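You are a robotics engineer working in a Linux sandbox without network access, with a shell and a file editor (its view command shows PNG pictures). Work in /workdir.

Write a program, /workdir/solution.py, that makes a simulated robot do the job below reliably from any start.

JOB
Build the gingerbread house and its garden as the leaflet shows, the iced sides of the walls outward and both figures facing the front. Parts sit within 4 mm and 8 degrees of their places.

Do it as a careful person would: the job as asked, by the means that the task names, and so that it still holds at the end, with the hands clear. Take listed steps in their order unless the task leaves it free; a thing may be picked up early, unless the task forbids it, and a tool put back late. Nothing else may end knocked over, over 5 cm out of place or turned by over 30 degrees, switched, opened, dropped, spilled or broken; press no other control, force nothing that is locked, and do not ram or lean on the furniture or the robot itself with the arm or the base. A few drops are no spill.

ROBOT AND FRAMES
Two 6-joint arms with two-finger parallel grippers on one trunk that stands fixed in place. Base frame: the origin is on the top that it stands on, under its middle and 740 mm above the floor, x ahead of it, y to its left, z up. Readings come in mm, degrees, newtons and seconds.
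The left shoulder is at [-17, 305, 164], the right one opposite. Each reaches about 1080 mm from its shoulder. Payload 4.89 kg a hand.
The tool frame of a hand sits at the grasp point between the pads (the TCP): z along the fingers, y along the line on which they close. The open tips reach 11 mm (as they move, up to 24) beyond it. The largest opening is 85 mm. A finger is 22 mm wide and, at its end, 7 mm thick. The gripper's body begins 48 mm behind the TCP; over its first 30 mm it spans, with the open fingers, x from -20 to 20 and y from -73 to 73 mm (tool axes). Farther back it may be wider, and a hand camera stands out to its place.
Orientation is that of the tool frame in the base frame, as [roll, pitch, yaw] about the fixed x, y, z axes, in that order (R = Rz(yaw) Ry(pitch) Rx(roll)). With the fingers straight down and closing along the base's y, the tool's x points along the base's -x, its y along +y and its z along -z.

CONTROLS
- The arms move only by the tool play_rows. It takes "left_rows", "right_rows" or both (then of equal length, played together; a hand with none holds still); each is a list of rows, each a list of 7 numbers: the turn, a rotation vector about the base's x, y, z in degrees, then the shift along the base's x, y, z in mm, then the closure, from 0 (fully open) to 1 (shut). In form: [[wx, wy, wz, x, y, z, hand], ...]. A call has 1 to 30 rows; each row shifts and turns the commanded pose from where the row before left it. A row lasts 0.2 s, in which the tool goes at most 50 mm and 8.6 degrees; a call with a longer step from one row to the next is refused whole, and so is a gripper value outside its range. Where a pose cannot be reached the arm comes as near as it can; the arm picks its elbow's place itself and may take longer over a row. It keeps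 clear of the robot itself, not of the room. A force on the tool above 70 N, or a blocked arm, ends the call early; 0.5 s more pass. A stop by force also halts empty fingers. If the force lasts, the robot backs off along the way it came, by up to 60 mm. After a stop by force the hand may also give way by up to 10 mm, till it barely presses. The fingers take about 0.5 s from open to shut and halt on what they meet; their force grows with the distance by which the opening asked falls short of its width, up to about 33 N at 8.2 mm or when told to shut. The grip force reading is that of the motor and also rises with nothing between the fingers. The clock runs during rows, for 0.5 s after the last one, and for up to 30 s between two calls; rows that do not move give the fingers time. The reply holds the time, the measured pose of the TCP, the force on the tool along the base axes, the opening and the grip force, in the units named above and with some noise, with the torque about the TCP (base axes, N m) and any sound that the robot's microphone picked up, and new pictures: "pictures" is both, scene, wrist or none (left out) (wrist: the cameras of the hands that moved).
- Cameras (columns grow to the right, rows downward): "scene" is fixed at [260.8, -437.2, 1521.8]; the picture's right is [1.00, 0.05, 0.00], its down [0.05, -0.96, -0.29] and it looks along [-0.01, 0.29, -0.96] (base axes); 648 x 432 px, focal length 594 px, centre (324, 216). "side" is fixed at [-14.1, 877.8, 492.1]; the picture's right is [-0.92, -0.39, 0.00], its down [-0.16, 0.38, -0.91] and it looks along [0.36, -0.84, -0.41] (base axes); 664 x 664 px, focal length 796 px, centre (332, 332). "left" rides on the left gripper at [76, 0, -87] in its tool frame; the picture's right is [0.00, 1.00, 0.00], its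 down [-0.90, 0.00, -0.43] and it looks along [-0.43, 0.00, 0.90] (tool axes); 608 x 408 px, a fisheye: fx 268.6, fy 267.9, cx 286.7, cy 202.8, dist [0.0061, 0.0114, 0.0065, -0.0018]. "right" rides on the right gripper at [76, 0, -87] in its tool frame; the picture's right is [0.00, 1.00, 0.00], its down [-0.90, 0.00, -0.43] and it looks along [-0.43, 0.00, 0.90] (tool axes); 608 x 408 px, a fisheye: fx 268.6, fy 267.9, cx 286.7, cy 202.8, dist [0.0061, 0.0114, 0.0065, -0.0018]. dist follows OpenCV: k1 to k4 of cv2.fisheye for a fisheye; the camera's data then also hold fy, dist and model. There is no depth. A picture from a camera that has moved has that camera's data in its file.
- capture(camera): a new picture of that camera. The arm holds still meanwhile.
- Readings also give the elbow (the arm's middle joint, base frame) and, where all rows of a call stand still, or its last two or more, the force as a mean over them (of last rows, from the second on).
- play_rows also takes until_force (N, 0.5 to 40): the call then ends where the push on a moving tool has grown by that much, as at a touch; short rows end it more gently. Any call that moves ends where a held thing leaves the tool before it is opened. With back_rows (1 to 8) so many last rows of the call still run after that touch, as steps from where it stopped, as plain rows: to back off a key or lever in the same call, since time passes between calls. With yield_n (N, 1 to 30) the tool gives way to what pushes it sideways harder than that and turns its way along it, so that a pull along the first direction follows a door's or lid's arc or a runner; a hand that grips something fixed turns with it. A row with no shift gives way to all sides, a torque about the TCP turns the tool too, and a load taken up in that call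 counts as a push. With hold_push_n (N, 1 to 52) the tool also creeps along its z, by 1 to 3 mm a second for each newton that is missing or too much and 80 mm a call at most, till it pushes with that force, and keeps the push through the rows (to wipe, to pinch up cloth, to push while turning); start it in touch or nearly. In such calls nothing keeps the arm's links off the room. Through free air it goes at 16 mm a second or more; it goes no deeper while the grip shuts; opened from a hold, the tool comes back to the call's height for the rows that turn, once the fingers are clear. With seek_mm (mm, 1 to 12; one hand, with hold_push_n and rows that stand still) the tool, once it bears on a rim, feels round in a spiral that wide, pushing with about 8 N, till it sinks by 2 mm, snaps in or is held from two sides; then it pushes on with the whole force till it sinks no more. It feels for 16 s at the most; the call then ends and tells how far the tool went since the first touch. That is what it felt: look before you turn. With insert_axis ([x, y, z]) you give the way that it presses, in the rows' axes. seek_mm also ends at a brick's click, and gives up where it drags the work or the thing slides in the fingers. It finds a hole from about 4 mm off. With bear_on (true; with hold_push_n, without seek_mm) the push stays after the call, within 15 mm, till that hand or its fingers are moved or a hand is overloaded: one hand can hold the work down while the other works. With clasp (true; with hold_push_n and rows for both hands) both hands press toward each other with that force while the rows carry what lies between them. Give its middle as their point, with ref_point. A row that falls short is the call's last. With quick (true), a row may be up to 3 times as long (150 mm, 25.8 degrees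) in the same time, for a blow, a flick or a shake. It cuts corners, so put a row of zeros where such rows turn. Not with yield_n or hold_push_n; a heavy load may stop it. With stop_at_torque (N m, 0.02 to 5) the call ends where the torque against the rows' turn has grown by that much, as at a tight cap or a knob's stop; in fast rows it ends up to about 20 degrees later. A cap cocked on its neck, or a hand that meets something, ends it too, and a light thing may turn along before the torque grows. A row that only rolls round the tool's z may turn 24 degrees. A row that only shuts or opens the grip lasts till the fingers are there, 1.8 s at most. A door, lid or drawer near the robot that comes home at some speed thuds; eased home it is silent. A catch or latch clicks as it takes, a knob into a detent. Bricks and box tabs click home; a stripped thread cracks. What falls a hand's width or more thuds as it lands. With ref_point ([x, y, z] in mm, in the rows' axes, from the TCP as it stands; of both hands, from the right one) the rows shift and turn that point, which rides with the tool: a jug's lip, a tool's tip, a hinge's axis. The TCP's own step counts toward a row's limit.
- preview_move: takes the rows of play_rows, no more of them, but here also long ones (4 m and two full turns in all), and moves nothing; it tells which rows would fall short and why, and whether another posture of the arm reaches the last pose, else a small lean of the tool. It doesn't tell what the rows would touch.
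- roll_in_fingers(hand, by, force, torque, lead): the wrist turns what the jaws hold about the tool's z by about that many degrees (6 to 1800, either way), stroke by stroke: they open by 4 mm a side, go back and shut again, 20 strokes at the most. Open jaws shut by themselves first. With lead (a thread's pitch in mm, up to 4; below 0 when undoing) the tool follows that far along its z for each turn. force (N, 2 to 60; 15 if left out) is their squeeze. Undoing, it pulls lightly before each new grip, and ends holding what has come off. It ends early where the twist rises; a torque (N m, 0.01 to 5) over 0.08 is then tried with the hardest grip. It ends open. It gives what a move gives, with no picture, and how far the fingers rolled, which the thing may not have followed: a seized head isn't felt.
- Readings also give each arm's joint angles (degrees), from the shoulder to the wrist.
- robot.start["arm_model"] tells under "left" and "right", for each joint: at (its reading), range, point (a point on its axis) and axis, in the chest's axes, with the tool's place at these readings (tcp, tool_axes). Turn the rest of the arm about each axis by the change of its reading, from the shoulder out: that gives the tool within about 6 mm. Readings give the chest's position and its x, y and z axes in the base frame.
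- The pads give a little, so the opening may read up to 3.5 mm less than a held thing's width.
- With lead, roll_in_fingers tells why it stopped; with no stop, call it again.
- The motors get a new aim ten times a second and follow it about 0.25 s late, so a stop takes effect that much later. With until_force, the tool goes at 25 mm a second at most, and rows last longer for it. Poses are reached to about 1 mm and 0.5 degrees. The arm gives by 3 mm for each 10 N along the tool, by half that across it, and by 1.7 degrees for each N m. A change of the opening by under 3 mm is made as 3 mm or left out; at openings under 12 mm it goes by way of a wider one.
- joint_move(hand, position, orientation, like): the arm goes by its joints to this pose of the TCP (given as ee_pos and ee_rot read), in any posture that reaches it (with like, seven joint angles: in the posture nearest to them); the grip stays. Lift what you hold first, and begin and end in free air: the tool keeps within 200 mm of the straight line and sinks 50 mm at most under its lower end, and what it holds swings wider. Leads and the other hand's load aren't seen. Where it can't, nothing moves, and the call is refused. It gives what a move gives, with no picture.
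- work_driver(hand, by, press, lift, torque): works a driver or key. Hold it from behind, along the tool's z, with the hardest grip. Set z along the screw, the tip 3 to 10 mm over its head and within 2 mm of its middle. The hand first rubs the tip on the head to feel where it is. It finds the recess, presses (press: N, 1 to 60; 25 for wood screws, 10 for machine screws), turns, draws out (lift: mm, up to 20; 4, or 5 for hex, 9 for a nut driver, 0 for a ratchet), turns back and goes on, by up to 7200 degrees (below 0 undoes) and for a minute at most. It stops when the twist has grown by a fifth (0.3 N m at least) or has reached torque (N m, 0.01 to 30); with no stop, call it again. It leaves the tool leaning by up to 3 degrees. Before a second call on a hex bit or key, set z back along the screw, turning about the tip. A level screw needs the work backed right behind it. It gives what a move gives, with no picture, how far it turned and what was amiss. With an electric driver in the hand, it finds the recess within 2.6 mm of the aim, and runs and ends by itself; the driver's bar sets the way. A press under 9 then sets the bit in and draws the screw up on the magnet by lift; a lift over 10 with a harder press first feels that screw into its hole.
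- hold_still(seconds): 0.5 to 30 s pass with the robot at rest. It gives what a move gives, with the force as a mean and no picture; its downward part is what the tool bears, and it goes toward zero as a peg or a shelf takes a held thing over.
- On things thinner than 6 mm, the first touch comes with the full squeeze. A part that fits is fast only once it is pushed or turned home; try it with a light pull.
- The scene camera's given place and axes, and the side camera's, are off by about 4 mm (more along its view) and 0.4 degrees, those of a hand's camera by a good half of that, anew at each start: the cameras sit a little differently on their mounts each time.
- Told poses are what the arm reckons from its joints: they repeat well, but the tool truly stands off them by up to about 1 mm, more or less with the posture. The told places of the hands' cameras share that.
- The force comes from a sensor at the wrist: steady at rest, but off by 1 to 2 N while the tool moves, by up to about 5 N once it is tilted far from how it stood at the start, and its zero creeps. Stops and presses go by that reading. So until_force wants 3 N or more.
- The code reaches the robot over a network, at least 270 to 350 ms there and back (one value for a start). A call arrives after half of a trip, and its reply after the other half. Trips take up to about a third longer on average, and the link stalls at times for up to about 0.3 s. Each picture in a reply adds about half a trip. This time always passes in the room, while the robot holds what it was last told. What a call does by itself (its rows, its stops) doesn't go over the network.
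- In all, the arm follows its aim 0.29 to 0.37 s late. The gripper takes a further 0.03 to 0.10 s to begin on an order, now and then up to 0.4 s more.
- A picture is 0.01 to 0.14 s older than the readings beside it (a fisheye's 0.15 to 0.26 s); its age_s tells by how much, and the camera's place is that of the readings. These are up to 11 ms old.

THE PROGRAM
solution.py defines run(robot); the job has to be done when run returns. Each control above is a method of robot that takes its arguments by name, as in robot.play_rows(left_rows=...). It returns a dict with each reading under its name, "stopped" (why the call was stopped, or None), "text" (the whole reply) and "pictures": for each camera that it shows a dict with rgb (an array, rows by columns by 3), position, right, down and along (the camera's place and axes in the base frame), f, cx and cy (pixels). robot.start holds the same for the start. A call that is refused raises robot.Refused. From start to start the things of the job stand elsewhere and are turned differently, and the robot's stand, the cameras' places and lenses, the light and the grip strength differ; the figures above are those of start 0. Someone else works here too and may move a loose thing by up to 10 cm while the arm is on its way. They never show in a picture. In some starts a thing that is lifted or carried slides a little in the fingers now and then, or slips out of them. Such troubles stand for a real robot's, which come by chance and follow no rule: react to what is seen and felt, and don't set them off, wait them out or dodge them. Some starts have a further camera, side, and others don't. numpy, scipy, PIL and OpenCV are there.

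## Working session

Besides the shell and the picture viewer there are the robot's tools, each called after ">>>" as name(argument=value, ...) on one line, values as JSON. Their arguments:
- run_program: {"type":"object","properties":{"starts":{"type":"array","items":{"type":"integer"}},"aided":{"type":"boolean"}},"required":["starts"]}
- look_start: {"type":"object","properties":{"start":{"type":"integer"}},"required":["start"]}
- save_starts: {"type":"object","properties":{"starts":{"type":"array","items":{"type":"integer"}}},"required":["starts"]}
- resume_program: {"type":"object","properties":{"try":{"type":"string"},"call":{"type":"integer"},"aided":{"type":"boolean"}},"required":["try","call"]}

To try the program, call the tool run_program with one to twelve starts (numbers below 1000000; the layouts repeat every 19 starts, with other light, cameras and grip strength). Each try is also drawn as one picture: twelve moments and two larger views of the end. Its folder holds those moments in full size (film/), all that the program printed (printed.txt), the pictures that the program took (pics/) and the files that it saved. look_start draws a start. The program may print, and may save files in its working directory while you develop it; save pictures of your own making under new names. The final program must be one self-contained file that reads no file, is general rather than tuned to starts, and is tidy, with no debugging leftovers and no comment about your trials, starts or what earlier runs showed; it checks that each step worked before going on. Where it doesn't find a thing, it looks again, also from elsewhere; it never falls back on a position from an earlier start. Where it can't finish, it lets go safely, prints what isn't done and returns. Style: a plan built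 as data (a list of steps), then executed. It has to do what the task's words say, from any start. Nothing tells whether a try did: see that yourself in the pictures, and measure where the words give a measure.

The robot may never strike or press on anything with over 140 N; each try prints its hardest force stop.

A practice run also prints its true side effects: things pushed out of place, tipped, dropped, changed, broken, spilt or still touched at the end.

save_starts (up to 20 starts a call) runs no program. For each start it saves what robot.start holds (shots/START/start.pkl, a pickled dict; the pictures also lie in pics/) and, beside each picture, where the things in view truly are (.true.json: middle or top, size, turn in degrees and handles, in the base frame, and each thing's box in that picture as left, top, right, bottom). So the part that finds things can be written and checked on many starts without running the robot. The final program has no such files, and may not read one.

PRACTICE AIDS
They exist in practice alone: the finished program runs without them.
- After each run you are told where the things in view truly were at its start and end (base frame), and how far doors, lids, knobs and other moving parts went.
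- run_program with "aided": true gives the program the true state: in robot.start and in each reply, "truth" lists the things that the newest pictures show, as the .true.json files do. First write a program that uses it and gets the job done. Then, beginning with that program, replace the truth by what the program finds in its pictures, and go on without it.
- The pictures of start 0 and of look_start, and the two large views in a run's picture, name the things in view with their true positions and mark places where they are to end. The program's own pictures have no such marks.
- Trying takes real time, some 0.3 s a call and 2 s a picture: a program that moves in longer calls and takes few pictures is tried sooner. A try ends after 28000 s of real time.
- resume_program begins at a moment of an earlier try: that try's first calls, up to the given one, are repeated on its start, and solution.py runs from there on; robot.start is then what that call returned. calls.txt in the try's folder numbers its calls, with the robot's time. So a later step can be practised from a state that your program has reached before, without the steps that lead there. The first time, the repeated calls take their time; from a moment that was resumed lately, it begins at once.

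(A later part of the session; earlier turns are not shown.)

```bash
cd /workdir; cat src/20_kit.py src/30_vision.py
```

```text
# ----------------------------------------------------------------------------
# The kit. A flat part's frame lies at the middle of its foot, z up, its iced side toward -y
# ----------------------------------------------------------------------------

THICKNESS = 7.0
TRAY_TOP = 8.0
BOARD_TOP = 12.0
RAIL_TOP = 22.0
SOCKET_TOP = 26.0
BALL_RADIUS = 10.5
BALL_HEIGHT = 47.5
STICK_RADIUS = 5.0
ROOF_PITCH = 40.0
FRONT = (-3.8, -3.4)


def box(x0, x1, z0, z1):
    return [(x0, z0), (x1, z0), (x1, z1), (x0, z1)]


def both_sides(*outlines):
    return [*outlines, *map(mirrored, outlines)]


def inset(outline, by):
    points = np.array(outline, float)
    points = points[ConvexHull(points).vertices]
    normals = unit(np.roll(points, -1, 0) - points)[:, ::-1] * [1, -1]
    before = np.roll(normals, 1, 0)
    return points - by * (normals + before) / (1 + (normals * before).sum(1))[:, None]


def biscuit(outlines, coat=None, piping=()):
    """A flat part: its convex pieces, a coat of icing on both sides, and what is piped on its front."""
    solids = [slab(outline, (-THICKNESS / 2, THICKNESS / 2), BISCUIT) for outline in outlines]
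    if coat:
        solids += [slab(inset(outline, 0.9), (-3.7, 3.7), coat, hard=False) for outline in outlines]
    for level, (outline, colour) in enumerate(piping):
        solids.append(slab(outline, (FRONT[0] - 0.02 * level, FRONT[1]), colour, hard=False))
    return Shape(solids)


def gable_shape():
    door = [arc(0, 36, radius, 0, 180) + [(-radius, 12), (radius, 12)] for radius in (14.5, 11)]
    piping = [(door[0], ICING), (door[1], RED)]
    piping += [(outline, ICING) for outline in both_sides(box(22.5, 42, 23.5, 45))]
    piping += [(outline, BISCUIT) for outline in both_sides(box(25.5, 39, 26.5, 42))]
    pieces = [symmetric([(50, 0), (50, 62), (0, 104)]),
              *both_sides([(49, 41.5), (59.8, 47.6), (63, 51.3), (49, 62.9)],
                          [(59.8, 47.6), (66.3, 55.2), (61.9, 58.9), (55.4, 51.3)])]
    return biscuit(pieces, piping=piping)


def wall_shape():
    piping = [(outline, ICING) for outline in both_sides(box(8.3, 31.7, 20.3, 45.7))]
    piping += [(outline, YELLOW) for outline in both_sides(box(11.3, 28.7, 23.3, 42.7))]
    return biscuit([box(-44, 44, 0, 56)], piping=piping)


def forked_shape():
    return biscuit([symmetric([(28, 0), (28, 12), (14.6, 32.6)]),
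                    *both_sides([(4.1, 29.6), (21.4, 29.6), (10.6, 50), (4.1, 50)],
                                [(4.1, 48), (15.4, 48), (8.8, 60), (6, 60), (4.1, 57)])], GREEN)


def pointed_shape():
    return biscuit([symmetric([(15.4, 48), (0, 76)]), box(-9, 9, 33.4, 51),
                    *both_sides([(6, 0), (28, 0), (28, 12), (14.6, 32.6), (4.1, 32.6), (4.1, 3)],
                                [(4.1, 29.6), (21.4, 29.6), (10.6, 50), (4.1, 50)])], GREEN)


def fence_shape():
    pickets = [[(x - 4.5, 0), (x + 4.5, 0), (x + 4.5, 31), (x, 36), (x - 4.5, 31)] for x in np.arange(-2, 3) * 15.75]
    return biscuit([box(-36, 36, 0, 11), box(-36, 36, 21, 26), *pickets], ICING)


def snowman_shape():
    rounds = [box(-16, 16, 0, 12), arc(0, 23, 16, 0, 340, 18), arc(0, 45, 11.3, 0, 330, 12)]
    hat = [box(-11.5, 11.5, 53.5, 57.5), box(-8, 8, 55, 66)]
    piping = [(inset(outline, 0.9), ICING) for outline in rounds] + [(inset(outline, 0.9), BLACK) for outline in hat]
    return biscuit(rounds + hat, piping=piping + [(box(-9.5, 9.5, 35, 39), RED)])


def man_shape():
    return biscuit([box(-16, 16, 0, 12), symmetric([(15, 12), (9, 30), (9, 46)]), arc(0, 54, 10, 0, 330, 12),
                    symmetric([(20, 35), (21.5, 39), (20, 44), (5, 45)])])


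def roof_shape():
    solids = [block((-62, 62), (-37.5, 37.5), (0, THICKNESS), BISCUIT),
              lathe([(8.5, THICKNESS), (8.5, 19), (7.3, 21.7), (4.5, 23)], RED)]
    strips = [box(-60.7, 60.7, s * 33.4, s * 36.2) for s in (-1, 1)]
    strips += [box(s * 57.9, s * 60.7, -35, 35) for s in (-1, 1)]
    for slope, offset in itertools.product((-1, 1), np.arange(-3, 4) * 26.0):
        ends = max(-59, offset - 34.5), min(59, offset + 34.5)
        strips.append([(x + d, slope * (x - d - offset)) for x in ends for d in (-0.9, 0.9)])
    return Shape(solids + [layer(strip, (THICKNESS - 0.1, THICKNESS + 0.4), ICING, hard=False) for strip in strips])


def stick_shape():
    return Shape([lathe([(STICK_RADIUS, -60), (STICK_RADIUS, 60)], ICING, pose(pitch=90))])


def lollipop_shape(colour):
    """Its frame lies at the middle of the ball, with the stick along -z."""
    return Shape([lathe(arc(0, 0, BALL_RADIUS + 0.1, -80, 80, 9), colour),
                  lathe([(2.3, -BALL_HEIGHT), (2.3, -9)], ICING, sides=12)])


def rail(at, span, clear, foot, top, colour):
    """A rail along x, `clear` away from the axis on its +y side, with a lead-in at its top."""
    profile = [(0, foot), (0, top - 2), (2, top), (5.2, top), (7, foot)]
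    return Solid(apply(at, [(x, clear + y, z) for y, z in profile for x in span]), colour)


def groove(at, span, clear, foot, top, colour):
    return [rail(at, span, clear, foot, top, colour),
            rail(at @ pose(yaw=180), [-x for x in span], clear, foot, top, colour)]


def board_shape():
    """Its frame lies under its middle, with x to the right and the front toward -y."""
    icing = BOARD_TOP, RAIL_TOP, ICING

    def stops(at, half):
        return groove(at @ pose(yaw=90), (-3.4, 3.4), half + 0.7, *icing)

    corners = [arc(x * 129, y * 94, 12, a, a + 90, 5) for x, y, a in ((1, 1, 0), (-1, 1, 90), (-1, -1, 180), (1, -1, 270))]
    solids = [block((-145, 145), (-110, 110), (0, 8.6), RED), layer(sum(corners, []), (8, BOARD_TOP + 0.3), SNOW)]
    for at in (pose(0, -12.5), pose(0, 84.5, yaw=180)):
        solids += [rail(at, (-34, 34), 3.8, *icing), rail(at @ pose(yaw=180), (-50, 50), 3.8, *icing), *stops(at, 50)]
    for at, half in ((pose(-34, -58), 16), (pose(40, -58), 16), (pose(-96, -90), 36), (pose(96, -90), 36)):
        solids += groove(at, (-half, half), 3.8, *icing) + stops(at, half)
    for side in (-1, 1):
        tree = pose(side * 108, 52, yaw=90)
        solids += groove(pose(side * 46.5, 36, yaw=90), (-32, 32), 3.8, *icing) + stops(tree, 28)
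        solids += groove(tree, (10.2, 26), 3.8, *icing) + groove(tree, (-26, -10.2), 3.8, *icing)
        solids.append(lathe([(10, BOARD_TOP), (7.1, SOCKET_TOP)], ICING, pose(side * 108, -34)))
    return Shape(solids)


# Middle and half length of the right tray's racks; the left tray is its mirror image.
RACKS = {"gable": (-42, 92, 40), "wall": (-64, 46, 36), "forked": (20, 46, 28), "pointed": (70, 92, 28),
         "figure": (82, 46, 18), "fence": (66, -58, 32)}
CRADLE = (-38, 4)
HOLDER = (74, -6)


def tray_shape(side):
    solids = [block((-110, 110), (-106, 106), (0, TRAY_TOP), TEAL),
              lathe([(9.5, TRAY_TOP), (6.5, 19)], TEAL, pose(side * HOLDER[0], HOLDER[1]))]
    for x, y, half in RACKS.values():
        solids += groove(pose(side * x, y), (-half, half), 4.2, TRAY_TOP, 16, TEAL)
    for along in (-40, 40) if side > 0 else ():
        solids += groove(pose(CRADLE[0] + along, CRADLE[1]), (-4, 4), 5.2, TRAY_TOP, 16, TEAL)
    return Shape(solids)


def leaflet_shape():
    """The leaflet on its stand. Its frame lies at the middle of its lower edge."""
    return Shape([Solid([(x, y + back, z) for x in (-215, 215) for y, z in ((0, 0), (158, 262)) for back in (0, 4)], ICING),
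                  Solid([(x, y, z) for x in (-190, 190) for y, z in ((10, 0), (130, 195), (190, 0))], ROOM)])


# ----------------------------------------------------------------------------
# Vision: the shapes are drawn as a camera should see them and fitted to its edges
# ----------------------------------------------------------------------------


class Body:
    """A shape at a pose, which is given in its parent: another body, a hand's name, or none."""

    def __init__(self, name, shape, local=None, parent=None):
        self.name, self.shape, self.local, self.parent = name, shape, local, parent

    def world(self, tools=None):
        if self.parent is None:
            return self.local
        if isinstance(self.parent, str):
            return tools[self.parent] @ self.local
        return self.parent.world(tools) @ self.local


class View:
    """A picture, with the poses of the tools and the robot's own bodies at that moment."""

    def __init__(self, picture, mount, tools, robot_bodies):
        self.rgb = np.asarray(picture["rgb"], np.float32)
        self.focal = np.array([picture["f"], picture.get("fy", picture["f"])])
        self.centre = np.array([picture["cx"], picture["cy"]])
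        self.fisheye = picture.get("model") == "fisheye"
        self.distortion = np.r_[np.asarray(picture.get("dist", np.zeros(4)))[::-1], 1.0]
        u, _, vt = np.linalg.svd(np.array([picture["right"], picture["down"], picture["along"]]).T)
        self.told = np.eye(4)
        self.told[:3, :3], self.told[:3, 3] = u @ vt, picture["position"]
        self.mount, self.tools, self.robot_bodies = mount, tools, robot_bodies
        self.slop = Body("slop", None, np.eye(4))

    @property
    def camera(self):
        return self.told @ self.mount.local @ self.slop.local

    def project(self, points):
        q = apply(inv(self.camera), points)
        if self.fisheye:
            radius = np.maximum(norm(q[..., :2]), 1e-9)
            angle = np.minimum(np.arctan2(radius, q[..., 2]), 1.5)
            scale = angle * np.polyval(self.distortion, angle ** 2) / radius
        else:
            scale = 1 / np.maximum(q[..., 2], 1.0)
        return self.centre + self.focal * q[..., :2] * scale[..., None]

    def rays(self, pixels):
        q = (np.asarray(pixels, float) - self.centre) / self.focal
        radius = np.maximum(norm(q), 1e-9)
        angle = np.arctan(radius)
        for _ in range(6 if self.fisheye else 0):
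            angle = radius / np.polyval(self.distortion, angle ** 2)
        rays = np.concatenate([q * (np.sin(angle) / radius)[..., None], np.cos(angle)[..., None]], -1)
        return rays @ self.camera[:3, :3].T

    def shows(self, pixels, border=3):
        height, width = self.rgb.shape[:2]
        inside = np.all((pixels > border) & (pixels < np.array([width, height]) - 1 - border), axis=-1)
        return inside & (norm((pixels - self.centre) / self.focal) < 1.1) if self.fisheye else inside

    def colours(self, pixels):
        """The picture at a two-dimensional array of pixel positions."""
        pixels = pixels.astype(np.float32)
        return cv2.remap(self.rgb, pixels[..., 0], pixels[..., 1], cv2.INTER_LINEAR, borderMode=cv2.BORDER_REPLICATE)

    def draw(self, bodies, pixels):
        """Expected colour, depth and body (its index, -1 for the table) at these pixels."""
        rays, origin = self.rays(pixels).reshape(-1, 3), self.camera[:3, 3]
        depth = np.where(rays[:, 2] < -0.1, origin[2] / np.maximum(-rays[:, 2], 0.1), 1e4)
        colour = np.where(depth[:, None] < 1e4, WOOD, ROOM).astype(float)
        owner = np.full(len(rays), -1)
        for number, body in enumerate([*bodies, *self.robot_bodies]):
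            T = body.world(self.tools)
            d, normal, c = body.shape.cast(apply(inv(T), origin), rays @ T[:3, :3])
            nearer = d < depth
            depth[nearer], owner[nearer] = d[nearer], number
            colour[nearer] = c[nearer] * np.clip(0.64 + 0.48 * normal[nearer] @ T[2, :3], 0.5, 1.0)[:, None]
        size = pixels.shape[:-1]
        return colour.reshape(*size, 3), depth.reshape(size), owner.reshape(size)


OPPONENT = np.array([[0.13, 0.13, 0.13], [1.0, -1.0, 0.0], [0.0, 1.0, -1.0]]).T
HALF_PIXELS = np.arange(-5, 6) * 0.5
WINDOW = np.exp(-0.5 * (HALF_PIXELS / 1.5) ** 2)


class Edges:
    """Points on those edges of a body that should show in a view, each with its expected colour step."""

    def __init__(self, view, body, bodies, spacing=4.0):
        self.view, self.body = view, body
        shape, T = body.shape, body.world(view.tools)
        eye = apply(inv(T), view.camera[:3, 3])
        facing = np.einsum("esk,ek->es", shape.sides, eye - shape.ends[:, 0]) > 0
        sharp = np.einsum("ek,ek->e", shape.sides[:, 0], shape.sides[:, 1]) < 0.9
        chosen = np.flatnonzero((facing[:, 0] != facing[:, 1]) | (facing.all(1) & sharp))
        ends = view.project(apply(T, shape.ends[chosen]))
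        counts = np.floor(np.minimum(norm(ends[:, 1] - ends[:, 0]), 600) / spacing + 0.6).astype(int)
        self.edge = np.repeat(chosen, counts)
        self.fraction = np.concatenate([[], *((np.arange(n) + 0.5) / max(n, 1) for n in counts)])
        span = shape.ends[self.edge, 1] - shape.ends[self.edge, 0]
        self.points, self.tangents = shape.ends[self.edge, 0] + self.fraction[:, None] * span, unit(span)
        self.keep(view.shows(self.locate()[0]))

        _, depth, _ = view.draw(bodies, self.locate()[0])
        self.keep(depth > norm(self.points - eye) - 1.0)
        pixels, normals = self.locate()
        across = np.arange(-6, 7) * 0.5 + 0.25
        colour, _, _ = view.draw(bodies, pixels[:, None] + across[:-1, None] * normals[:, None])
        steps = np.diff(colour @ OPPONENT, axis=1) / (colour.mean((1, 2))[:, None, None] + 25)
        own = norm(steps[:, 5])
        blur = np.exp(-0.5 * ((HALF_PIXELS[:, None] - HALF_PIXELS) / 0.7) ** 2)
        pattern = np.einsum("ij,njc->nic", blur / blur[5].sum(), steps) * WINDOW[:, None]
        strength = np.sqrt((pattern ** 2).sum((1, 2)))
        good = (own > 0.05) & (strength > 0.018)
        self.keep(good)
        self.pattern, self.strength = (pattern / np.maximum(strength, 1e-9)[:, None, None])[good], strength[good]
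        self.targets = self.normals = self.weights = None

    def keep(self, mask):
        self.points, self.tangents = self.points[mask], self.tangents[mask]
        self.edge, self.fraction = self.edge[mask], self.fraction[mask]

    def locate(self):
        T = self.body.world(self.view.tools)
        pixels = self.view.project(apply(T, self.points))
        along = unit(self.view.project(apply(T, self.points + 0.2 * self.tangents)) - pixels)
        return pixels, along[:, ::-1] * [-1, 1]

    def match(self, reach):
        """Looks across each edge, up to reach pixels, for the expected colour step."""
        pixels, normals = self.locate()
        self.targets, self.normals, self.weights = pixels, normals, np.zeros(len(pixels))
        if not len(pixels):
            return
        half = int(round(2 * reach)) + 1
        across = np.arange(-half - 6, half + 6) * 0.5 + 0.25
        line = pixels[:, None] + across[:, None] * normals[:, None]
        along = normals[:, None, ::-1] * [1, -1]
        colour = sum(self.view.colours(line + k * along) for k in (-1, 0, 1)) / 3
        slide = np.lib.stride_tricks.sliding_window_view
        steps = slide(np.diff(colour @ OPPONENT, axis=1), 11, axis=1) * WINDOW
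        steps = steps / (slide(colour.mean(2), 12, axis=1).mean(2) + 25)[..., None, None]
        response = np.einsum("nsck,nkc->ns", steps, self.pattern)
        likeness = response / np.sqrt((steps ** 2).sum((2, 3)) + 1e-5)
        contrast = np.minimum(response / self.strength[:, None], 1.0)
        offsets = np.arange(-half, half + 1) * 0.5
        peak = np.zeros(response.shape, bool)
        peak[:, 1:-1] = (response[:, 1:-1] >= response[:, :-2]) & (response[:, 1:-1] > response[:, 2:])
        quality = np.where(peak & (contrast > 0.2) & (likeness > 0.5), np.sqrt(np.abs(contrast)) * likeness ** 2, 0)
        best = np.clip((quality * np.exp(-0.5 * (offsets / reach) ** 2)).argmax(1), 1, 2 * half - 1)
        rows = np.arange(len(best))
        before, at, after = (response[rows, best + k] for k in (-1, 0, 1))
        fine = np.clip(0.5 * (before - after) / np.minimum(before - 2 * at + after, -1e-9), -0.5, 0.5)
        self.targets = pixels + (offsets[best] + 0.5 * fine)[:, None] * normals
        self.weights = quality[rows, best] * np.minimum(self.strength / 0.05, 1.0)

    def misses(self):
        return ((self.locate()[0] - self.targets) * self.normals).sum(1)

    def slopes(self):
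        """How the misses change with a twist of the body and with one of the camera."""
        T = self.body.world(self.view.tools)
        points = apply(T, self.points)
        here = self.view.project(points)
        gradient = np.stack([((self.view.project(points + 0.1 * axis) - here) * self.normals).sum(1) / 0.1
                             for axis in np.eye(3)], axis=1)
        result = []
        for frame, sign in ((T, 1), (self.view.camera, -1)):
            g = sign * gradient @ frame[:3, :3]
            result.append(np.c_[g, np.radians(np.cross(apply(inv(frame), points), g))])
        return result

    def agreement(self):
        """The weight of the points that lie on a matching edge, and that of all."""
        worth = np.minimum(self.strength / 0.05, 1.0)
        return (worth * (self.weights > 0) * np.exp(-0.5 * (self.misses() / 0.9) ** 2)).sum(), worth.sum()


def fit(views, bodies, play, fixed=(), reaches=(7, 4, 2.5, 1.5), spacing=4.0):
    """Moves the bodies (and camera mounts) in `play` till their edges lie on those of the pictures.

    `play` gives, for each, how far it may be off in each of its own six directions. The edges of `fixed`
    bodies count too. Returns the share of the expected edges that was found."""
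    start = {body: body.local for body in play}
    column = {body: slice(6 * i, 6 * i + 6) for i, body in enumerate(play)}
    spread = np.maximum(np.concatenate(list(play.values())), 1e-4)
    groups = []
    for stage, reach in enumerate(reaches):
        if stage in (0, len(reaches) - 2):
            groups = [Edges(view, body, bodies, spacing) for view in views
                      for body in [*play, *fixed] if body.shape is not None
                      if body in bodies or body in view.robot_bodies]
        for edges in groups:
            edges.match(reach)
        slopes = [edges.slopes() for edges in groups]
        for scale in (0.6 * reach, 0.35 * reach, 0.25 * reach):
            away = np.concatenate([twist_of(inv(start[body]) @ body.local) for body in play])
            normal, pull = np.diag(spread ** -2.0), -away / spread ** 2
            for edges, (of_body, of_camera) in zip(groups, slopes):
                J = np.zeros((len(of_body), len(spread)))
                if edges.body in play:
                    J[:, column[edges.body]] = of_body
                for link in (edges.view.mount, edges.view.slop):
                    if link in play:
                        J[:, column[link]] = of_camera
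                misses = edges.misses()
                weights = edges.weights / (1 + (misses / scale) ** 2) ** 2
                normal += J.T @ (J * weights[:, None])
                pull -= J.T @ (weights * misses)
            change = np.linalg.solve(normal, pull)
            for body in play:
                body.local = body.local @ twisted(change[column[body]])
    found, expected = np.sum([(0, 0), *(edges.agreement() for edges in groups)], axis=0)
    return found / (expected + 3)
```

```bash
cd /workdir; cat dev/lib.py dev/boardfit.py dev/t5.py dev/base.py dev/kin0.py
```

```text
import sys, json, glob, pickle, os, time
for f in sorted(glob.glob('/workdir/src/*.py')):
    exec(compile(open(f).read(), f, 'exec'))
def loadpic(path):
    d=json.load(open(path[:-4]+'.json')); d['rgb']=cv2.imread(path)[...,::-1].copy(); return d
def pics(run,cam=''):
    return sorted(glob.glob(f'{run}/pics/*{cam}.png'))
def save(path,rgb): cv2.imwrite(path,np.ascontiguousarray(np.clip(rgb,0,255).astype(np.uint8)[...,::-1]))
def grid(ims,n):
    h=max(i.shape[0] for i in ims); w=max(i.shape[1] for i in ims)
    ims=[np.pad(i,((0,h-i.shape[0]),(0,w-i.shape[1]),(0,0))) for i in ims]
    while len(ims)%n: ims.append(np.zeros_like(ims[0]))
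    return np.vstack([np.hstack(ims[i:i+n]) for i in range(0,len(ims),n)])
def rect(view,T,x0,x1,y0,y1,res,step=10,plane='xy'):
    u,v=np.meshgrid(np.arange(x0,x1,res),np.arange(y1,y0,-res))
    P=np.stack([u,v,0*u],-1) if plane=='xy' else np.stack([u,0*u,v],-1)
    px=view.project(apply(T,P)).astype(np.float32)
    im=np.clip(cv2.remap(view.rgb,px[...,0],px[...,1],cv2.INTER_CUBIC),0,255).astype(np.uint8)
    if step:
        for x in range(int(np.ceil(x0/step))*step,int(x1),step):
            a=int(round((x-x0)/res)); cv2.putText(im,str(x),(a-10,12),0,0.33,(0,0,0),1)
            for y in range(int(np.floor(y1/step))*step,int(y0),-step): cv2.circle(im,(a,int(round((y1-y)/res))),1,(255,0,255),-1)
        for y in range(int(np.floor(y1/step))*step,int(y0),-step): cv2.putText(im,str(y),(2,int((y1-y)/res)+4),0,0.33,(0,0,0),1)
    return im
def overlay(view,bodies,show,k=3,crop=True,spacing=3.0,pad=15):
    im=np.clip(cv2.resize(view.rgb,None,fx=k,fy=k,interpolation=cv2.INTER_CUBIC),0,255).astype(np.uint8); allp=[]
    for b in show:
        e=Edges(view,b,bodies,spacing); e.match(1.5); px,_=e.locate(); allp.append(px)
        for p,w,m in zip(px,e.weights,e.misses()):
            q=((p+0.5)*k-0.5)*16
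            cv2.circle(im,(int(q[0]),int(q[1])),16,(0,200,0) if w>0 and abs(m)<0.6 else (255,255,0) if w>0 else (255,0,255),-1,cv2.LINE_AA,4)
    allp=np.concatenate(allp)
    if crop and len(allp):
        lo=np.maximum(allp.min(0)-pad,0).astype(int)*k; hi=(allp.max(0)+pad).astype(int)*k; im=im[lo[1]:hi[1],lo[0]:hi[0]]
    return im
def render(view,bodies,s=1):
    h,w=view.rgb.shape[:2]; px=np.stack(np.meshgrid(np.arange(0,w,s),np.arange(0,h,s)),-1).astype(float)
    return view.draw(bodies,px)[0]
def show6(T): 
    return np.r_[T[:3,3],Rotation.from_matrix(T[:3,:3]).as_euler('xyz',degrees=True)].round(2)
np.set_printoptions(suppress=True,linewidth=200)
exec(open('/workdir/dev/lib.py').read())
PB=dict(W=143.,D=108.,zt=11.,zr=21.,g=4.,w=6.,ci=1.8,co=1.3,hc=3.5,yf=-17.,yb=80.,xw=47.5,lgo=50.,lgi=35.,yw0=1.,yw1=64.,xs=51.,
  xt=107.,yt=49.,t0=9.5,t1=25.5,ts=28.5,xm=-35.,lm=15.5,sm=16.5,xn=41.,ln=15.5,sn=16.,ym=-61.,xf=95.,ye=-92.,lf=35.,sf=36.5,xl=107.,yl=-38.,zl=26.,r0=9.,r1=7.,rim=2.5,rc=10.,st=3.5,zi=0.6)
def board_solids(p):
    globals().update({'_'+k:v for k,v in p.items()})
    def rail(T,a,b,g=None):
        g=_g if g is None else g
        prof=[(g,_zt),(g,_zr-_hc),(g+_ci,_zr),(g+_w-_co,_zr),(g+_w,_zt)]
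        return Solid(apply(T,[(x,y,z) for y,z in prof for x in (a,b)]),ICING)
    def pair(T,a,b): return [rail(T,a,b),rail(T@pose(yaw=180),-b,-a)]
    def stops(T,s): return [rail(T@pose(yaw=k),-_st,_st,s) for k in (90,-90)]
    S=[block((-_W,_W),(-_D,_D),(0,_zt-_zi),RED)]
    a,b=_W-_rim-_rc,_D-_rim-_rc
    S.append(layer(arc(a,b,_rc,0,90)+arc(-a,b,_rc,90,180)+arc(-a,-b,_rc,180,270)+arc(a,-b,_rc,270,360),(_zt-_zi,_zt),SNOW))
    for T in (pose(0,_yf),pose(0,_yb,yaw=180)):
        S+=[rail(T,-_lgi,_lgi),rail(T@pose(yaw=180),-_lgo,_lgo)]+stops(T,_xs)
    for s in (-1,1):
        S+=pair(pose(s*_xw,0,yaw=90),_yw0,_yw1)
        T=pose(s*_xt,_yt,yaw=90); S+=pair(T,_t0,_t1)+pair(T,-_t1,-_t0)+stops(T,_ts)
        T=pose(s*_xf,_ye); S+=pair(T,-_lf,_lf)+stops(T,_sf)
        S.append(lathe([(_r0,_zt),(_r1,_zl)],ICING,pose(s*_xl,_yl)))
    S+=pair(pose(_xm,_ym),-_lm,_lm)+stops(pose(_xm,_ym),_sm)+pair(pose(_xn,_ym),-_ln,_ln)+stops(pose(_xn,_ym),_sn)
    return S
def shape_fit(P,make,items,bodies,names,reach=2.0,iters=3,extra=None):
    # items: (view, body); linear least squares over shape parameters and the twists in extra
    extra=extra or {}
    for it in range(iters):
        S=make(P); shape=Shape(S)
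        for v,b in items: b.shape=shape
        D=[]
        for n in names:
            S2=make({**P,n:P[n]+0.01})
            D.append((np.concatenate([t.points[s.edges[:,:2]] for s,t in zip(S,S2)])-shape.ends)/0.01)
        D=np.array(D); col={b:len(names)+6*i for i,b in enumerate(extra)}; N=len(names)+6*len(extra)
        Js=[];rs=[];ws=[]
        for v,b in items:
            e=Edges(v,b,bodies(v,b),3.0); e.match(reach); jb,jc=e.slopes()
            d=D[:,e.edge,0]*(1-e.fraction[:,None])+D[:,e.edge,1]*e.fraction[:,None]
            J=np.zeros((len(jb),N)); J[:,:len(names)]=np.einsum('pnk,nk->np',d,jb[:,:3])
            if b in col: J[:,col[b]:col[b]+6]=jb
            if v.mount in col: J[:,col[v.mount]:col[v.mount]+6]=jc
            Js.append(J);rs.append(e.misses());ws.append(e.weights)
        J=np.concatenate(Js);r=np.concatenate(rs);w=np.concatenate(ws); x=np.zeros(N)
        sp=np.maximum(np.concatenate([np.ones(len(names))*1.0,*extra.values()]),1e-4)
        for sc in (1.5,1,0.7,0.7):
            ww=w/(1+((r+J@x)/sc)**2)**2
            x=np.linalg.solve(J.T@(J*ww[:,None])+np.diag(sp**-2.),-J.T@(ww*r))
        for i,n in enumerate(names): P[n]+=x[i]
        for b in extra: b.local=b.local@twisted(x[col[b]:col[b]+6])
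        print('it',it,len(r),(w>0).mean().round(2),np.median(np.abs((r+J@x)[w>0])).round(3))
    shape=Shape(make(P))
    for v,b in items: b.shape=shape
if __name__=='__main__':
    run='runs/003_start17'; log=json.load(open(run+'/log.json')); P=pics(run)[4:]
    M={h:Body(h,None,np.eye(4)) for h in ('left','right')}
    V=[View(loadpic(P[i]),M[log[i]['cam']],{},[]) for i in range(10)]
    board=Body('board',Shape(board_solids(PB)),pose(305,150,0,yaw=-92))
    t=time.time()
    ms=[3,3,3,.3,.3,.3]
    print(fit(V,[board],{board:[1,1,0,0,0,1],M['left']:ms,M['right']:ms},reaches=(10,7,4,2.5)),time.time()-t)
    shape_fit(PB,board_solids,[(v,board) for v in V],lambda v,b:[board],list(PB),2.5,6,{board:[1,1,0,0,0,1],M['left']:ms,M['right']:ms})
    print(show6(board.local),[show6(m.local) for m in M.values()]); print({k:round(float(v),2) for k,v in PB.items()})
    pickle.dump((PB,board.local,{h:m.local for h,m in M.items()}),open('tmp/cal17.pkl','wb'))
    save('tmp/a.png',grid([overlay(V[i],[board],[board]) for i in (1,8)],2))
exec(open('/workdir/dev/lib.py').read())
_,B,MM=pickle.load(open('tmp/cal17.pkl','rb'))
run='runs/003_start17'; log=json.load(open(run+'/log.json')); P=pics(run)[4:]
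M={h:Body(h,None,MM[h]) for h in MM}
def tool(i):
    T=np.eye(4);T[:3,3]=log[i]['R'][0];T[:3,:3]=log[i]['R'][1];return T
v=lambda i:View(loadpic(P[i]),M[log[i]['cam']],{'right':tool(i)},[])
SH=dict(gable=gable_shape(),wall=wall_shape(),pointed=pointed_shape(),forked=forked_shape(),figure=snowman_shape(),fence=fence_shape())
ims=[]
for (n,sh),i in zip(SH.items(),(28,35,42,49,56,63)):
    top=sh.high[2]+(-6 if n in('gable','pointed') else 4)
    b=Body(n,sh,inv(pose(0,0,top)@FINGERS_DOWN@pose(yaw=180)),'right')
    V=[v(i),v(i+1)]
    s=fit(V,[b],{b:[3,3,3,2,3,2],**{x.slop:[.5,.5,.5,.15,.15,.15] for x in V}})
    print(n,round(s,2),show6(inv(b.local)))
    ims.append(overlay(V[0],[b],[b],5,pad=8))
save('tmp/a.png',grid(ims,3))
tray=Body('tray',tray_shape(1),pose(305,-135,0,yaw=-90))
parts=[Body(n,sh,pose(*RACKS[n][:2],8),tray) for n,sh in SH.items()]
roof=Body('roof',roof_shape(),pose(-46,-62,8),tray); stick=Body('stick',stick_shape(),pose(*CRADLE,14),tray); lol=Body('l',lollipop_shape(PURPLE),pose(*HOLDER,8+47.5),tray)
A=[tray,*parts,roof,stick,lol]
V=[v(i) for i in (12,15,25,26)]
t=time.time()
print(fit(V,A,{tray:[3,3,0,0,0,2],**{x.slop:[.5,.5,.5,.15,.15,.15] for x in V}},fixed=parts),show6(tray.local),time.time()-t)
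for b,pl in [(p,[3,1,0,5,0,1]) for p in parts]+[(roof,[3,3,1,0,0,3]),(stick,[3,3,3,0,1,2]),(lol,[3,3,3,5,5,0])]:
    t=time.time(); print(b.name,round(fit(V,A,{b:pl}),2),show6(b.local),round(time.time()-t,2))
save('tmp/b.png',grid([overlay(V[i],A,A,4,spacing=4) for i in (0,3)],2))
import numpy as np, cv2, math
from scipy.spatial.transform import Rotation as Rot

def unit(v):
    v = np.asarray(v, float); return v / np.linalg.norm(v)
def rz(d): return Rot.from_euler('z', d, degrees=True).as_matrix()
def ry(d): return Rot.from_euler('y', d, degrees=True).as_matrix()
def rx(d): return Rot.from_euler('x', d, degrees=True).as_matrix()
DOWN = np.diag([-1., 1., -1.])

class Cam:
    def __init__(s, pic):
        s.p = np.array(pic['position'], float)
        R = np.array([pic['right'], pic['down'], pic['along']], float)
        u, _, vt = np.linalg.svd(R); s.R = u @ vt
        s.fx = pic['f']; s.fy = pic.get('fy', pic['f']); s.cx = pic['cx']; s.cy = pic['cy']
        s.fish = pic.get('model') == 'fisheye'
        s.k = np.array(pic.get('dist', [0, 0, 0, 0]), float)
        s.rgb = pic.get('rgb')
    def project(s, P):
        q = (np.asarray(P, float) - s.p) @ s.R.T
        if s.fish:
            r = np.hypot(q[..., 0], q[..., 1]); t = np.arctan2(r, q[..., 2]); t2 = t * t
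            d = t * (1 + t2 * (s.k[0] + t2 * (s.k[1] + t2 * (s.k[2] + t2 * s.k[3])))) / np.maximum(r, 1e-9)
        else:
            d = 1 / q[..., 2]
        return np.stack([s.cx + s.fx * q[..., 0] * d, s.cy + s.fy * q[..., 1] * d], -1)
    def ray(s, uv):
        uv = np.asarray(uv, float)
        a = (uv[..., 0] - s.cx) / s.fx; b = (uv[..., 1] - s.cy) / s.fy
        if s.fish:
            d = np.hypot(a, b); t = d.copy()
            for _ in range(8):
                t2 = t * t
                t = d / (1 + t2 * (s.k[0] + t2 * (s.k[1] + t2 * (s.k[2] + t2 * s.k[3]))))
            m = np.sin(t) / np.maximum(d, 1e-9)
            q = np.stack([a * m, b * m, np.cos(t)], -1)
        else:
            q = np.stack([a, b, np.ones_like(a)], -1); q /= np.linalg.norm(q, axis=-1, keepdims=True)
        return q @ s.R
    def on_z(s, uv, z):
        r = s.ray(uv); return s.p + r * ((z - s.p[2]) / r[..., 2])[..., None]
    def rect(s, o, ex, ey, w, h, res=1.0, interp=cv2.INTER_CUBIC):
        u, v = np.meshgrid(np.arange(int(w / res)) * res, np.arange(int(h / res)) * res)
        P = np.asarray(o, float) + u[..., None] * np.asarray(ex, float) + v[..., None] * np.asarray(ey, float)
        uv = s.project(P).astype(np.float32)
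        return cv2.remap(s.rgb, uv[..., 0], uv[..., 1], interp)

class Arm:
    def __init__(s, robot, name):
        s.robot = robot; s.name = name; s.read(robot.start); s.sync(); s.g = 0.0
    def read(s, r):
        s.last = r
        s.mp = np.array(r[s.name + '_ee_pos'], float)
        s.mR = Rot.from_euler('xyz', r[s.name + '_ee_rot'], degrees=True).as_matrix()
        s.F = np.array(r[s.name + '_ft_force']); s.w = r[s.name + '_grip_width']
    def sync(s):
        s.p = s.mp.copy(); s.R = s.mR.copy()
    def rows(s, p=None, R=None, g=None, step=45., turn=8., n=1):
        p = s.p if p is None else np.asarray(p, float); R = s.R if R is None else R
        g = s.g if g is None else g
        w = Rot.from_matrix(R @ s.R.T).as_rotvec(degrees=True); d = p - s.p
        n = max(n, int(math.ceil(max(np.linalg.norm(d) / step, np.linalg.norm(w) / turn))))
        s.p = p.copy(); s.R = R.copy(); s.g = g
        return [[*map(float, w / n), *map(float, d / n), float(g)] for _ in range(n)]
    def play(s, rows, **kw):
        for i in range(0, len(rows), 30):
            k = dict(kw)
            if i + 30 < len(rows): k.pop('pictures', None)
            r = s.robot.play_rows(**{s.name + '_rows': rows[i:i + 30]}, **k)
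            s.read(r)
            if r['stopped']:
                print('STOPPED', r['stopped']); s.sync(); break
        return r
    def go(s, p=None, R=None, g=None, step=45., turn=8., n=1, **kw):
        return s.play(s.rows(p, R, g, step, turn, n), **kw)
    def cam_at(s, c, R):
        return np.asarray(c, float) - R @ np.array([76., 0, -87])
MIR = np.diag([1., -1., 1.])
def fk(hand, q):
    R1 = rz(-q[0]); a, b = np.radians([q[1], q[1] + q[2]]); c = q[1] + q[2] - q[3]
    W2 = np.array([60, 420, 164.]) + R1 @ np.array([425 * np.sin(a) + 392 * np.sin(b), -134, 425 * np.cos(a) + 392 * np.cos(b)])
    Rc = R1 @ ry(c); R = Rc @ rx(q[4] - 90) @ rz(q[5]) @ DOWN
    p = W2 + 100 * Rc[:, 0] + 242 * R[:, 2]
    return (p, R) if hand == 'left' else (MIR @ p, MIR @ R @ MIR)
def ik(hand, p, R):
    if hand == 'right': p, R = MIR @ p, MIR @ R @ MIR
    w = p - 242 * R[:, 2] - [60, 420, 164.]
    r = np.hypot(w[0], w[1])
    if r < 135: return None
    h = np.degrees(np.arctan2(w[1], w[0]) + np.arcsin(134 / r))
    R1 = rz(h); z = R1.T @ R[:, 2]; w = R1.T @ w
    q5 = np.degrees(np.arccos(-z[1])); c = np.degrees(np.arctan2(-z[0], -z[2]))
    w = w - 100 * ry(c)[:, 0]
    k = (w[0]**2 + w[2]**2 - 425**2 - 392**2) / (2 * 425 * 392)
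    if abs(k) > 1: return None
    e = np.arccos(k); a = np.degrees(np.arctan2(w[0], w[2]) - np.arctan2(392 * np.sin(e), 425 + 392 * np.cos(e))); e = np.degrees(e)
    M = (R1 @ ry(c) @ rx(q5 - 90)).T @ R @ DOWN
    return np.array([-h, a, e, a + e - c, q5, np.degrees(np.arctan2(M[1, 0], M[0, 0]))])
```

View /workdir/tmp/sc0.png

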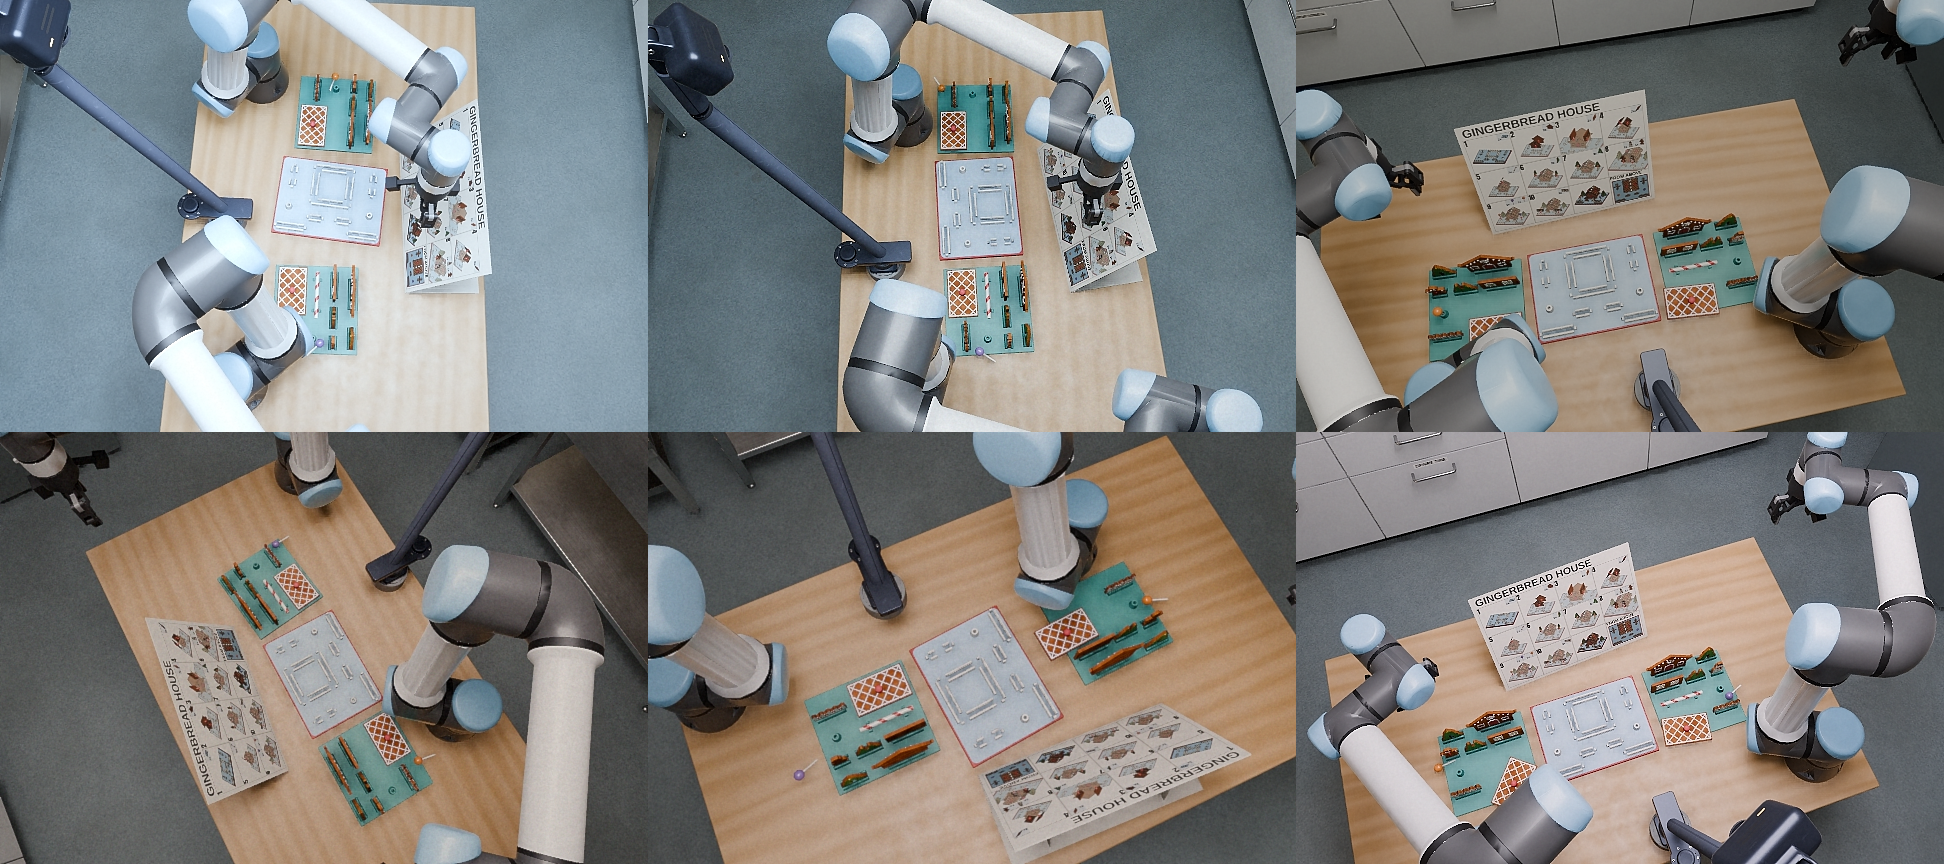

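```bash
cd /workdir; cat dev/explore2.py; python3 -c "
import json
L=json.load(open('runs/003_start17/log.json'))
for i,l in enumerate(L): print(i,l['tag'] if 'tag' in l else l.keys(),l['cam'],[round(x) for x in l['R'][0]],[round(x) for x in l['L'][0]] if 'L' in l else '')
"; python3 -c "
import pickle
s=pickle.load(open('shots/0/start.pkl','rb'));print(s.keys()); print(s['pictures']['left'].keys())"; cat shots/0/pics/*scene*.true.json | head -c 1500
```

```text
def run(robot):
    import json
    L = Arm(robot, 'left'); A = Arm(robot, 'right')
    T = robot.start['truth']
    log = []
    def cap(arm, tag):
        r = robot.capture(camera=arm.name)
        log.append(dict(tag=tag, cam=arm.name, L=[L.mp.tolist(), L.mR.tolist(), L.w], R=[A.mp.tolist(), A.mR.tolist(), A.w]))
    b = [t for t in T if 'board' in t['name']][0]['centre']
    for arm, home in ((L, [400, 560, 330]), (A, [420, -450, 330])):
        for yaw, tilt, h, dx, dy in ((0, 15, 260, -40, 0), (90, 10, 230, 0, -60), (-90, 10, 230, 0, 60), (45 if arm is L else -45, -15, 200, -110, -110 if arm is L else 110), (-140 if arm is L else 140, 0, 220, 60, 50 if arm is L else -50)):
            R = rz(yaw) @ ry(tilt) @ DOWN
            if abs(yaw) > 100: arm.go(arm.p + [0, 0, 60], DOWN); 
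            if yaw == -90: arm.go(None, DOWN)
            p = arm.cam_at([b[0] + dx, b[1] + dy, h], R)
            print(ik(arm.name, p, R))
            arm.go(p, R, n=3); arm.sync(); cap(arm, 'board')
            print(arm.last[arm.name + '_joint angles'], fk(arm.name, np.delete(arm.last[arm.name + '_joint angles'], 2))[0] - arm.mp)
        arm.go(arm.p + [0, 0, 150], DOWN); arm.go(home, DOWN); arm.sync()
    RL = rz(-90) @ ry(-60) @ DOWN
    L.go([340, 130, 240], RL); L.sync()
    for g in (0, 0.5, 0.7, 0.9, 1.0):
        A.go([340, -30, 170], rz(90) @ DOWN if g == 0 else DOWN, g, n=5); print(g, A.w, A.last['right_grasp_force']); cap(L, 'gripper')
        A.go([340, -30, 170], rz(90) @ DOWN if g else DOWN, g, n=5); cap(L, 'gripper'); cap(A, 'gripper')
    for name in ('gable', 'wall', 'pointed', 'forked', 'snowman', 'fence'):
        t = [t for t in T if name in t['name'] and t['centre'][1] < 0][0]
        R = rz(t['yaw'] + 180) @ DOWN
        top = t['foot_top_z'][1]; c = np.array([*t['centre'][:2], top + (-6 if name in ('gable', 'pointed') else 4)])
        A.go([c[0], c[1], 190], R, 0.7); A.go(c + [0, 0, 45], n=3); cap(A, name + ' above')
        A.go(c, step=15); A.go(g=1, n=4); print(name, A.w, A.F, A.last['right_grasp_force']); cap(A, name + ' gripped')
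        A.go(c + [0, 0, 30], step=8); A.go([c[0], c[1], 230]); cap(A, name + ' lifted')
        A.go([340, -30, 190 + (top - 8) / 2], DOWN); cap(L, name + ' back')
        A.go(None, rz(45) @ DOWN); cap(L, name + ' slant');  cap(A, name + ' held')
        A.go(None, rz(-90) @ DOWN); A.go(None, rz(-150) @ DOWN); cap(L, name + ' front'); print(A.mp, A.last['right_joint angles'], A.w, A.F)
        A.go(None, DOWN); A.sync()
        A.go([c[0], c[1], 230], R); A.go(c + [0, 0, 20]); r = A.go(c - [0, 0, 2], step=4, until_force=5); print('put', A.mp - c, A.F)
        A.go(g=0.7, n=4); A.go([c[0], c[1], 190])
    json.dump(log, open('log.json', 'w'))
0 board left [506, -420, 241] [316, 149, 156]
1 board left [506, -420, 241] [306, 150, 132]
2 board left [506, -420, 241] [305, 151, 131]
3 board left [506, -420, 241] [263, 108, 136]
4 board left [506, -420, 241] [306, 151, 133]
5 board right [315, 150, 156] [400, 560, 330]
6 board right [306, 150, 131] [400, 560, 330]
7 board right [304, 150, 131] [400, 560, 330]
8 board right [278, 176, 134] [400, 560, 330]
9 board right [307, 150, 133] [400, 560, 330]
10 gripper left [340, -29, 170] [340, 130, 240]
11 gripper left [341, -30, 170] [340, 130, 240]
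12 gripper right [341, -30, 170] [340, 130, 240]
13 gripper left [341, -30, 170] [340, 130, 240]
14 gripper left [341, -30, 170] [340, 130, 240]
15 gripper right [341, -30, 170] [340, 130, 240]
16 gripper left [341, -30, 170] [340, 130, 240]
17 gripper left [341, -30, 170] [340, 130, 240]
18 gripper right [341, -30, 170] [340, 130, 240]
19 gripper left [341, -30, 171] [340, 130, 240]
20 gripper left [341, -30, 171] [340, 130, 240]
21 gripper right [341, -30, 171] [340, 130, 240]
22 gripper left [341, -30, 170] [340, 130, 240]
23 gripper left [341, -30, 170] [340, 130, 240]
24 gripper right [341, -30, 170] [340, 130, 240]
25 gable above right [399, -93, 151] [340, 130, 240]
26 gable gripped right [398, -93, 106] [340, 130, 240]
27 gable lifted right [398, -93, 231] [340, 130, 240]
28 gable back left [340, -30, 242] [340, 130, 240]
29 gable slant left [340, -30, 243] [340, 130, 240]
30 gable held right [340, -30, 243] [340, 130, 240]
31 gable front left [341, -31, 242] [340, 130, 240]
32 wall above right [351, -71, 113] [340, 130, 240]
33 wall gripped right [351, -71, 68] [340, 130, 240]
34 wall lifted right [350, -70, 230] [340, 130, 240]
35 wall back left [340, -30, 218] [340, 130, 240]
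36 wall slant left [340, -30, 218] [340, 130, 240]
37 wall held right [340, -30, 218] [340, 130, 240]
38 wall front left [341, -31, 218] [340, 130, 240]
39 pointed above right [396, -205, 123] [340, 130, 240]
40 pointed gripped right [396, -205, 78] [340, 130, 240]
41 pointed lifted right [397, -205, 231] [340, 130, 240]
42 pointed back left [338, -30, 227] [340, 130, 240]
43 pointed slant left [339, -30, 228] [340, 130, 240]
44 pointed held right [339, -30, 228] [340, 130, 240]
45 pointed front left [339, -31, 228] [340, 130, 240]
46 forked above right [350, -155, 117] [340, 130, 240]
47 forked gripped right [350, -155, 72] [340, 130, 240]
48 forked lifted right [350, -155, 230] [340, 130, 240]
49 forked back left [340, -30, 221] [340, 130, 240]
50 forked slant left [339, -30, 220] [340, 130, 240]
51 forked held right [339, -30, 220] [340, 130, 240]
52 forked front left [340, -31, 220] [340, 130, 240]
53 snowman above right [351, -217, 123] [340, 130, 240]
54 snowman gripped right [351, -218, 78] [340, 130, 240]
55 snowman lifted right [351, -217, 230] [340, 130, 240]
56 snowman back left [340, -30, 223] [340, 130, 240]
57 snowman slant left [340, -30, 223] [340, 130, 240]
58 snowman held right [340, -30, 223] [340, 130, 240]
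59 snowman front left [341, -30, 223] [340, 130, 240]
60 fence above right [246, -201, 94] [340, 130, 240]
61 fence gripped right [246, -201, 48] [340, 130, 240]
62 fence lifted right [247, -201, 230] [340, 130, 240]
63 fence back left [340, -30, 208] [340, 130, 240]
64 fence slant left [340, -30, 208] [340, 130, 240]
65 fence held right [340, -30, 208] [340, 130, 240]
66 fence front left [341, -31, 209] [340, 130, 240]
dict_keys(['stopped', 'text', 'time', 'left_ee_pos', 'left_ee_rot', 'left_ft_force', 'left_wrist_torque', 'left_grip_width', 'left_grasp_force', 'left_joint angles', 'left_elbow', 'right_ee_pos', 'right_ee_rot', 'right_ft_force', 'right_wrist_torque', 'right_grip_width', 'right_grasp_force', 'right_joint angles', 'right_elbow', 'chest position', 'chest axes', 'pictures', 'arm_model'])
dict_keys(['position', 'right', 'down', 'along', 'f', 'cx', 'cy', 'fy', 'dist', 'model', 'age_s', 'rgb'])
{"time_s": 0.0, "things": [{"name": "iced house board", "centre": [269.0, 64.0, 13.0], "size": [290.0, 220.0, 26.0], "yaw": -5.0, "tilt": 0, "foot_top_z": [0.0, 26.0], "box": [271, 156, 388, 247]}, {"name": "gingerbread gable", "centre": [365.0, 278.0, 60.0], "size": [133.0, 7.0, 104.0], "yaw": -92.0, "tilt": 0, "foot_top_z": [8.0, 112.0], "box": [365, 98, 372, 145]}, {"name": "gingerbread gable", "centre": [335.0, -189.0, 60.0], "size": [133.0, 7.0, 104.0], "yaw": -89.0, "tilt": 0, "foot_top_z": [8.0, 112.0], "box": [350, 265, 356, 318]}, {"name": "gingerbread wall", "centre": [318.0, 258.0, 36.0], "size": [88.0, 7.0, 56.0], "yaw": -92.0, "tilt": 0, "foot_top_z": [8.0, 64.0], "box": [349, 112, 354, 150]}, {"name": "gingerbread wall", "centre": [289.0, -168.0, 36.0], "size": [88.0, 7.0, 56.0], "yaw": -89.0, "tilt": 0, "foot_top_z": [8.0, 64.0], "box": [332, 264, 337, 303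]}, {"name": "forked tree half", "centre": [321.0, 342.0, 38.0], "size": [56.0, 7.0, 60.0], "yaw": -92.0, "tilt": 0, "foot_top_z": [8.0, 68.0], "box": [351, 94, 355, 113]}, {"name": "forked tree half", "centre": [290.0, -251.0, 38.0], "size": [56.0, 7.0, 60.0], "yaw": -89.0, "tilt": 0, "foot_top_z": [8.0, 68.0], "box": [332, 306, 336, 329]}, {"name": "pointed tree half", "centre": [369.0, 390.0, 46.0], "size": [56.0, 7.0, 76.0], "yaw": -92.0, "tilt": 0, "foot_top_z": [8.0, 84.0], "box": [368, 79, 374, 102]}, {"name": "pointed tree half", "centre": [336.0, -301.0, 46.0], "size": [56.0, 7.0, 76.0], "yaw": -89.0,
```

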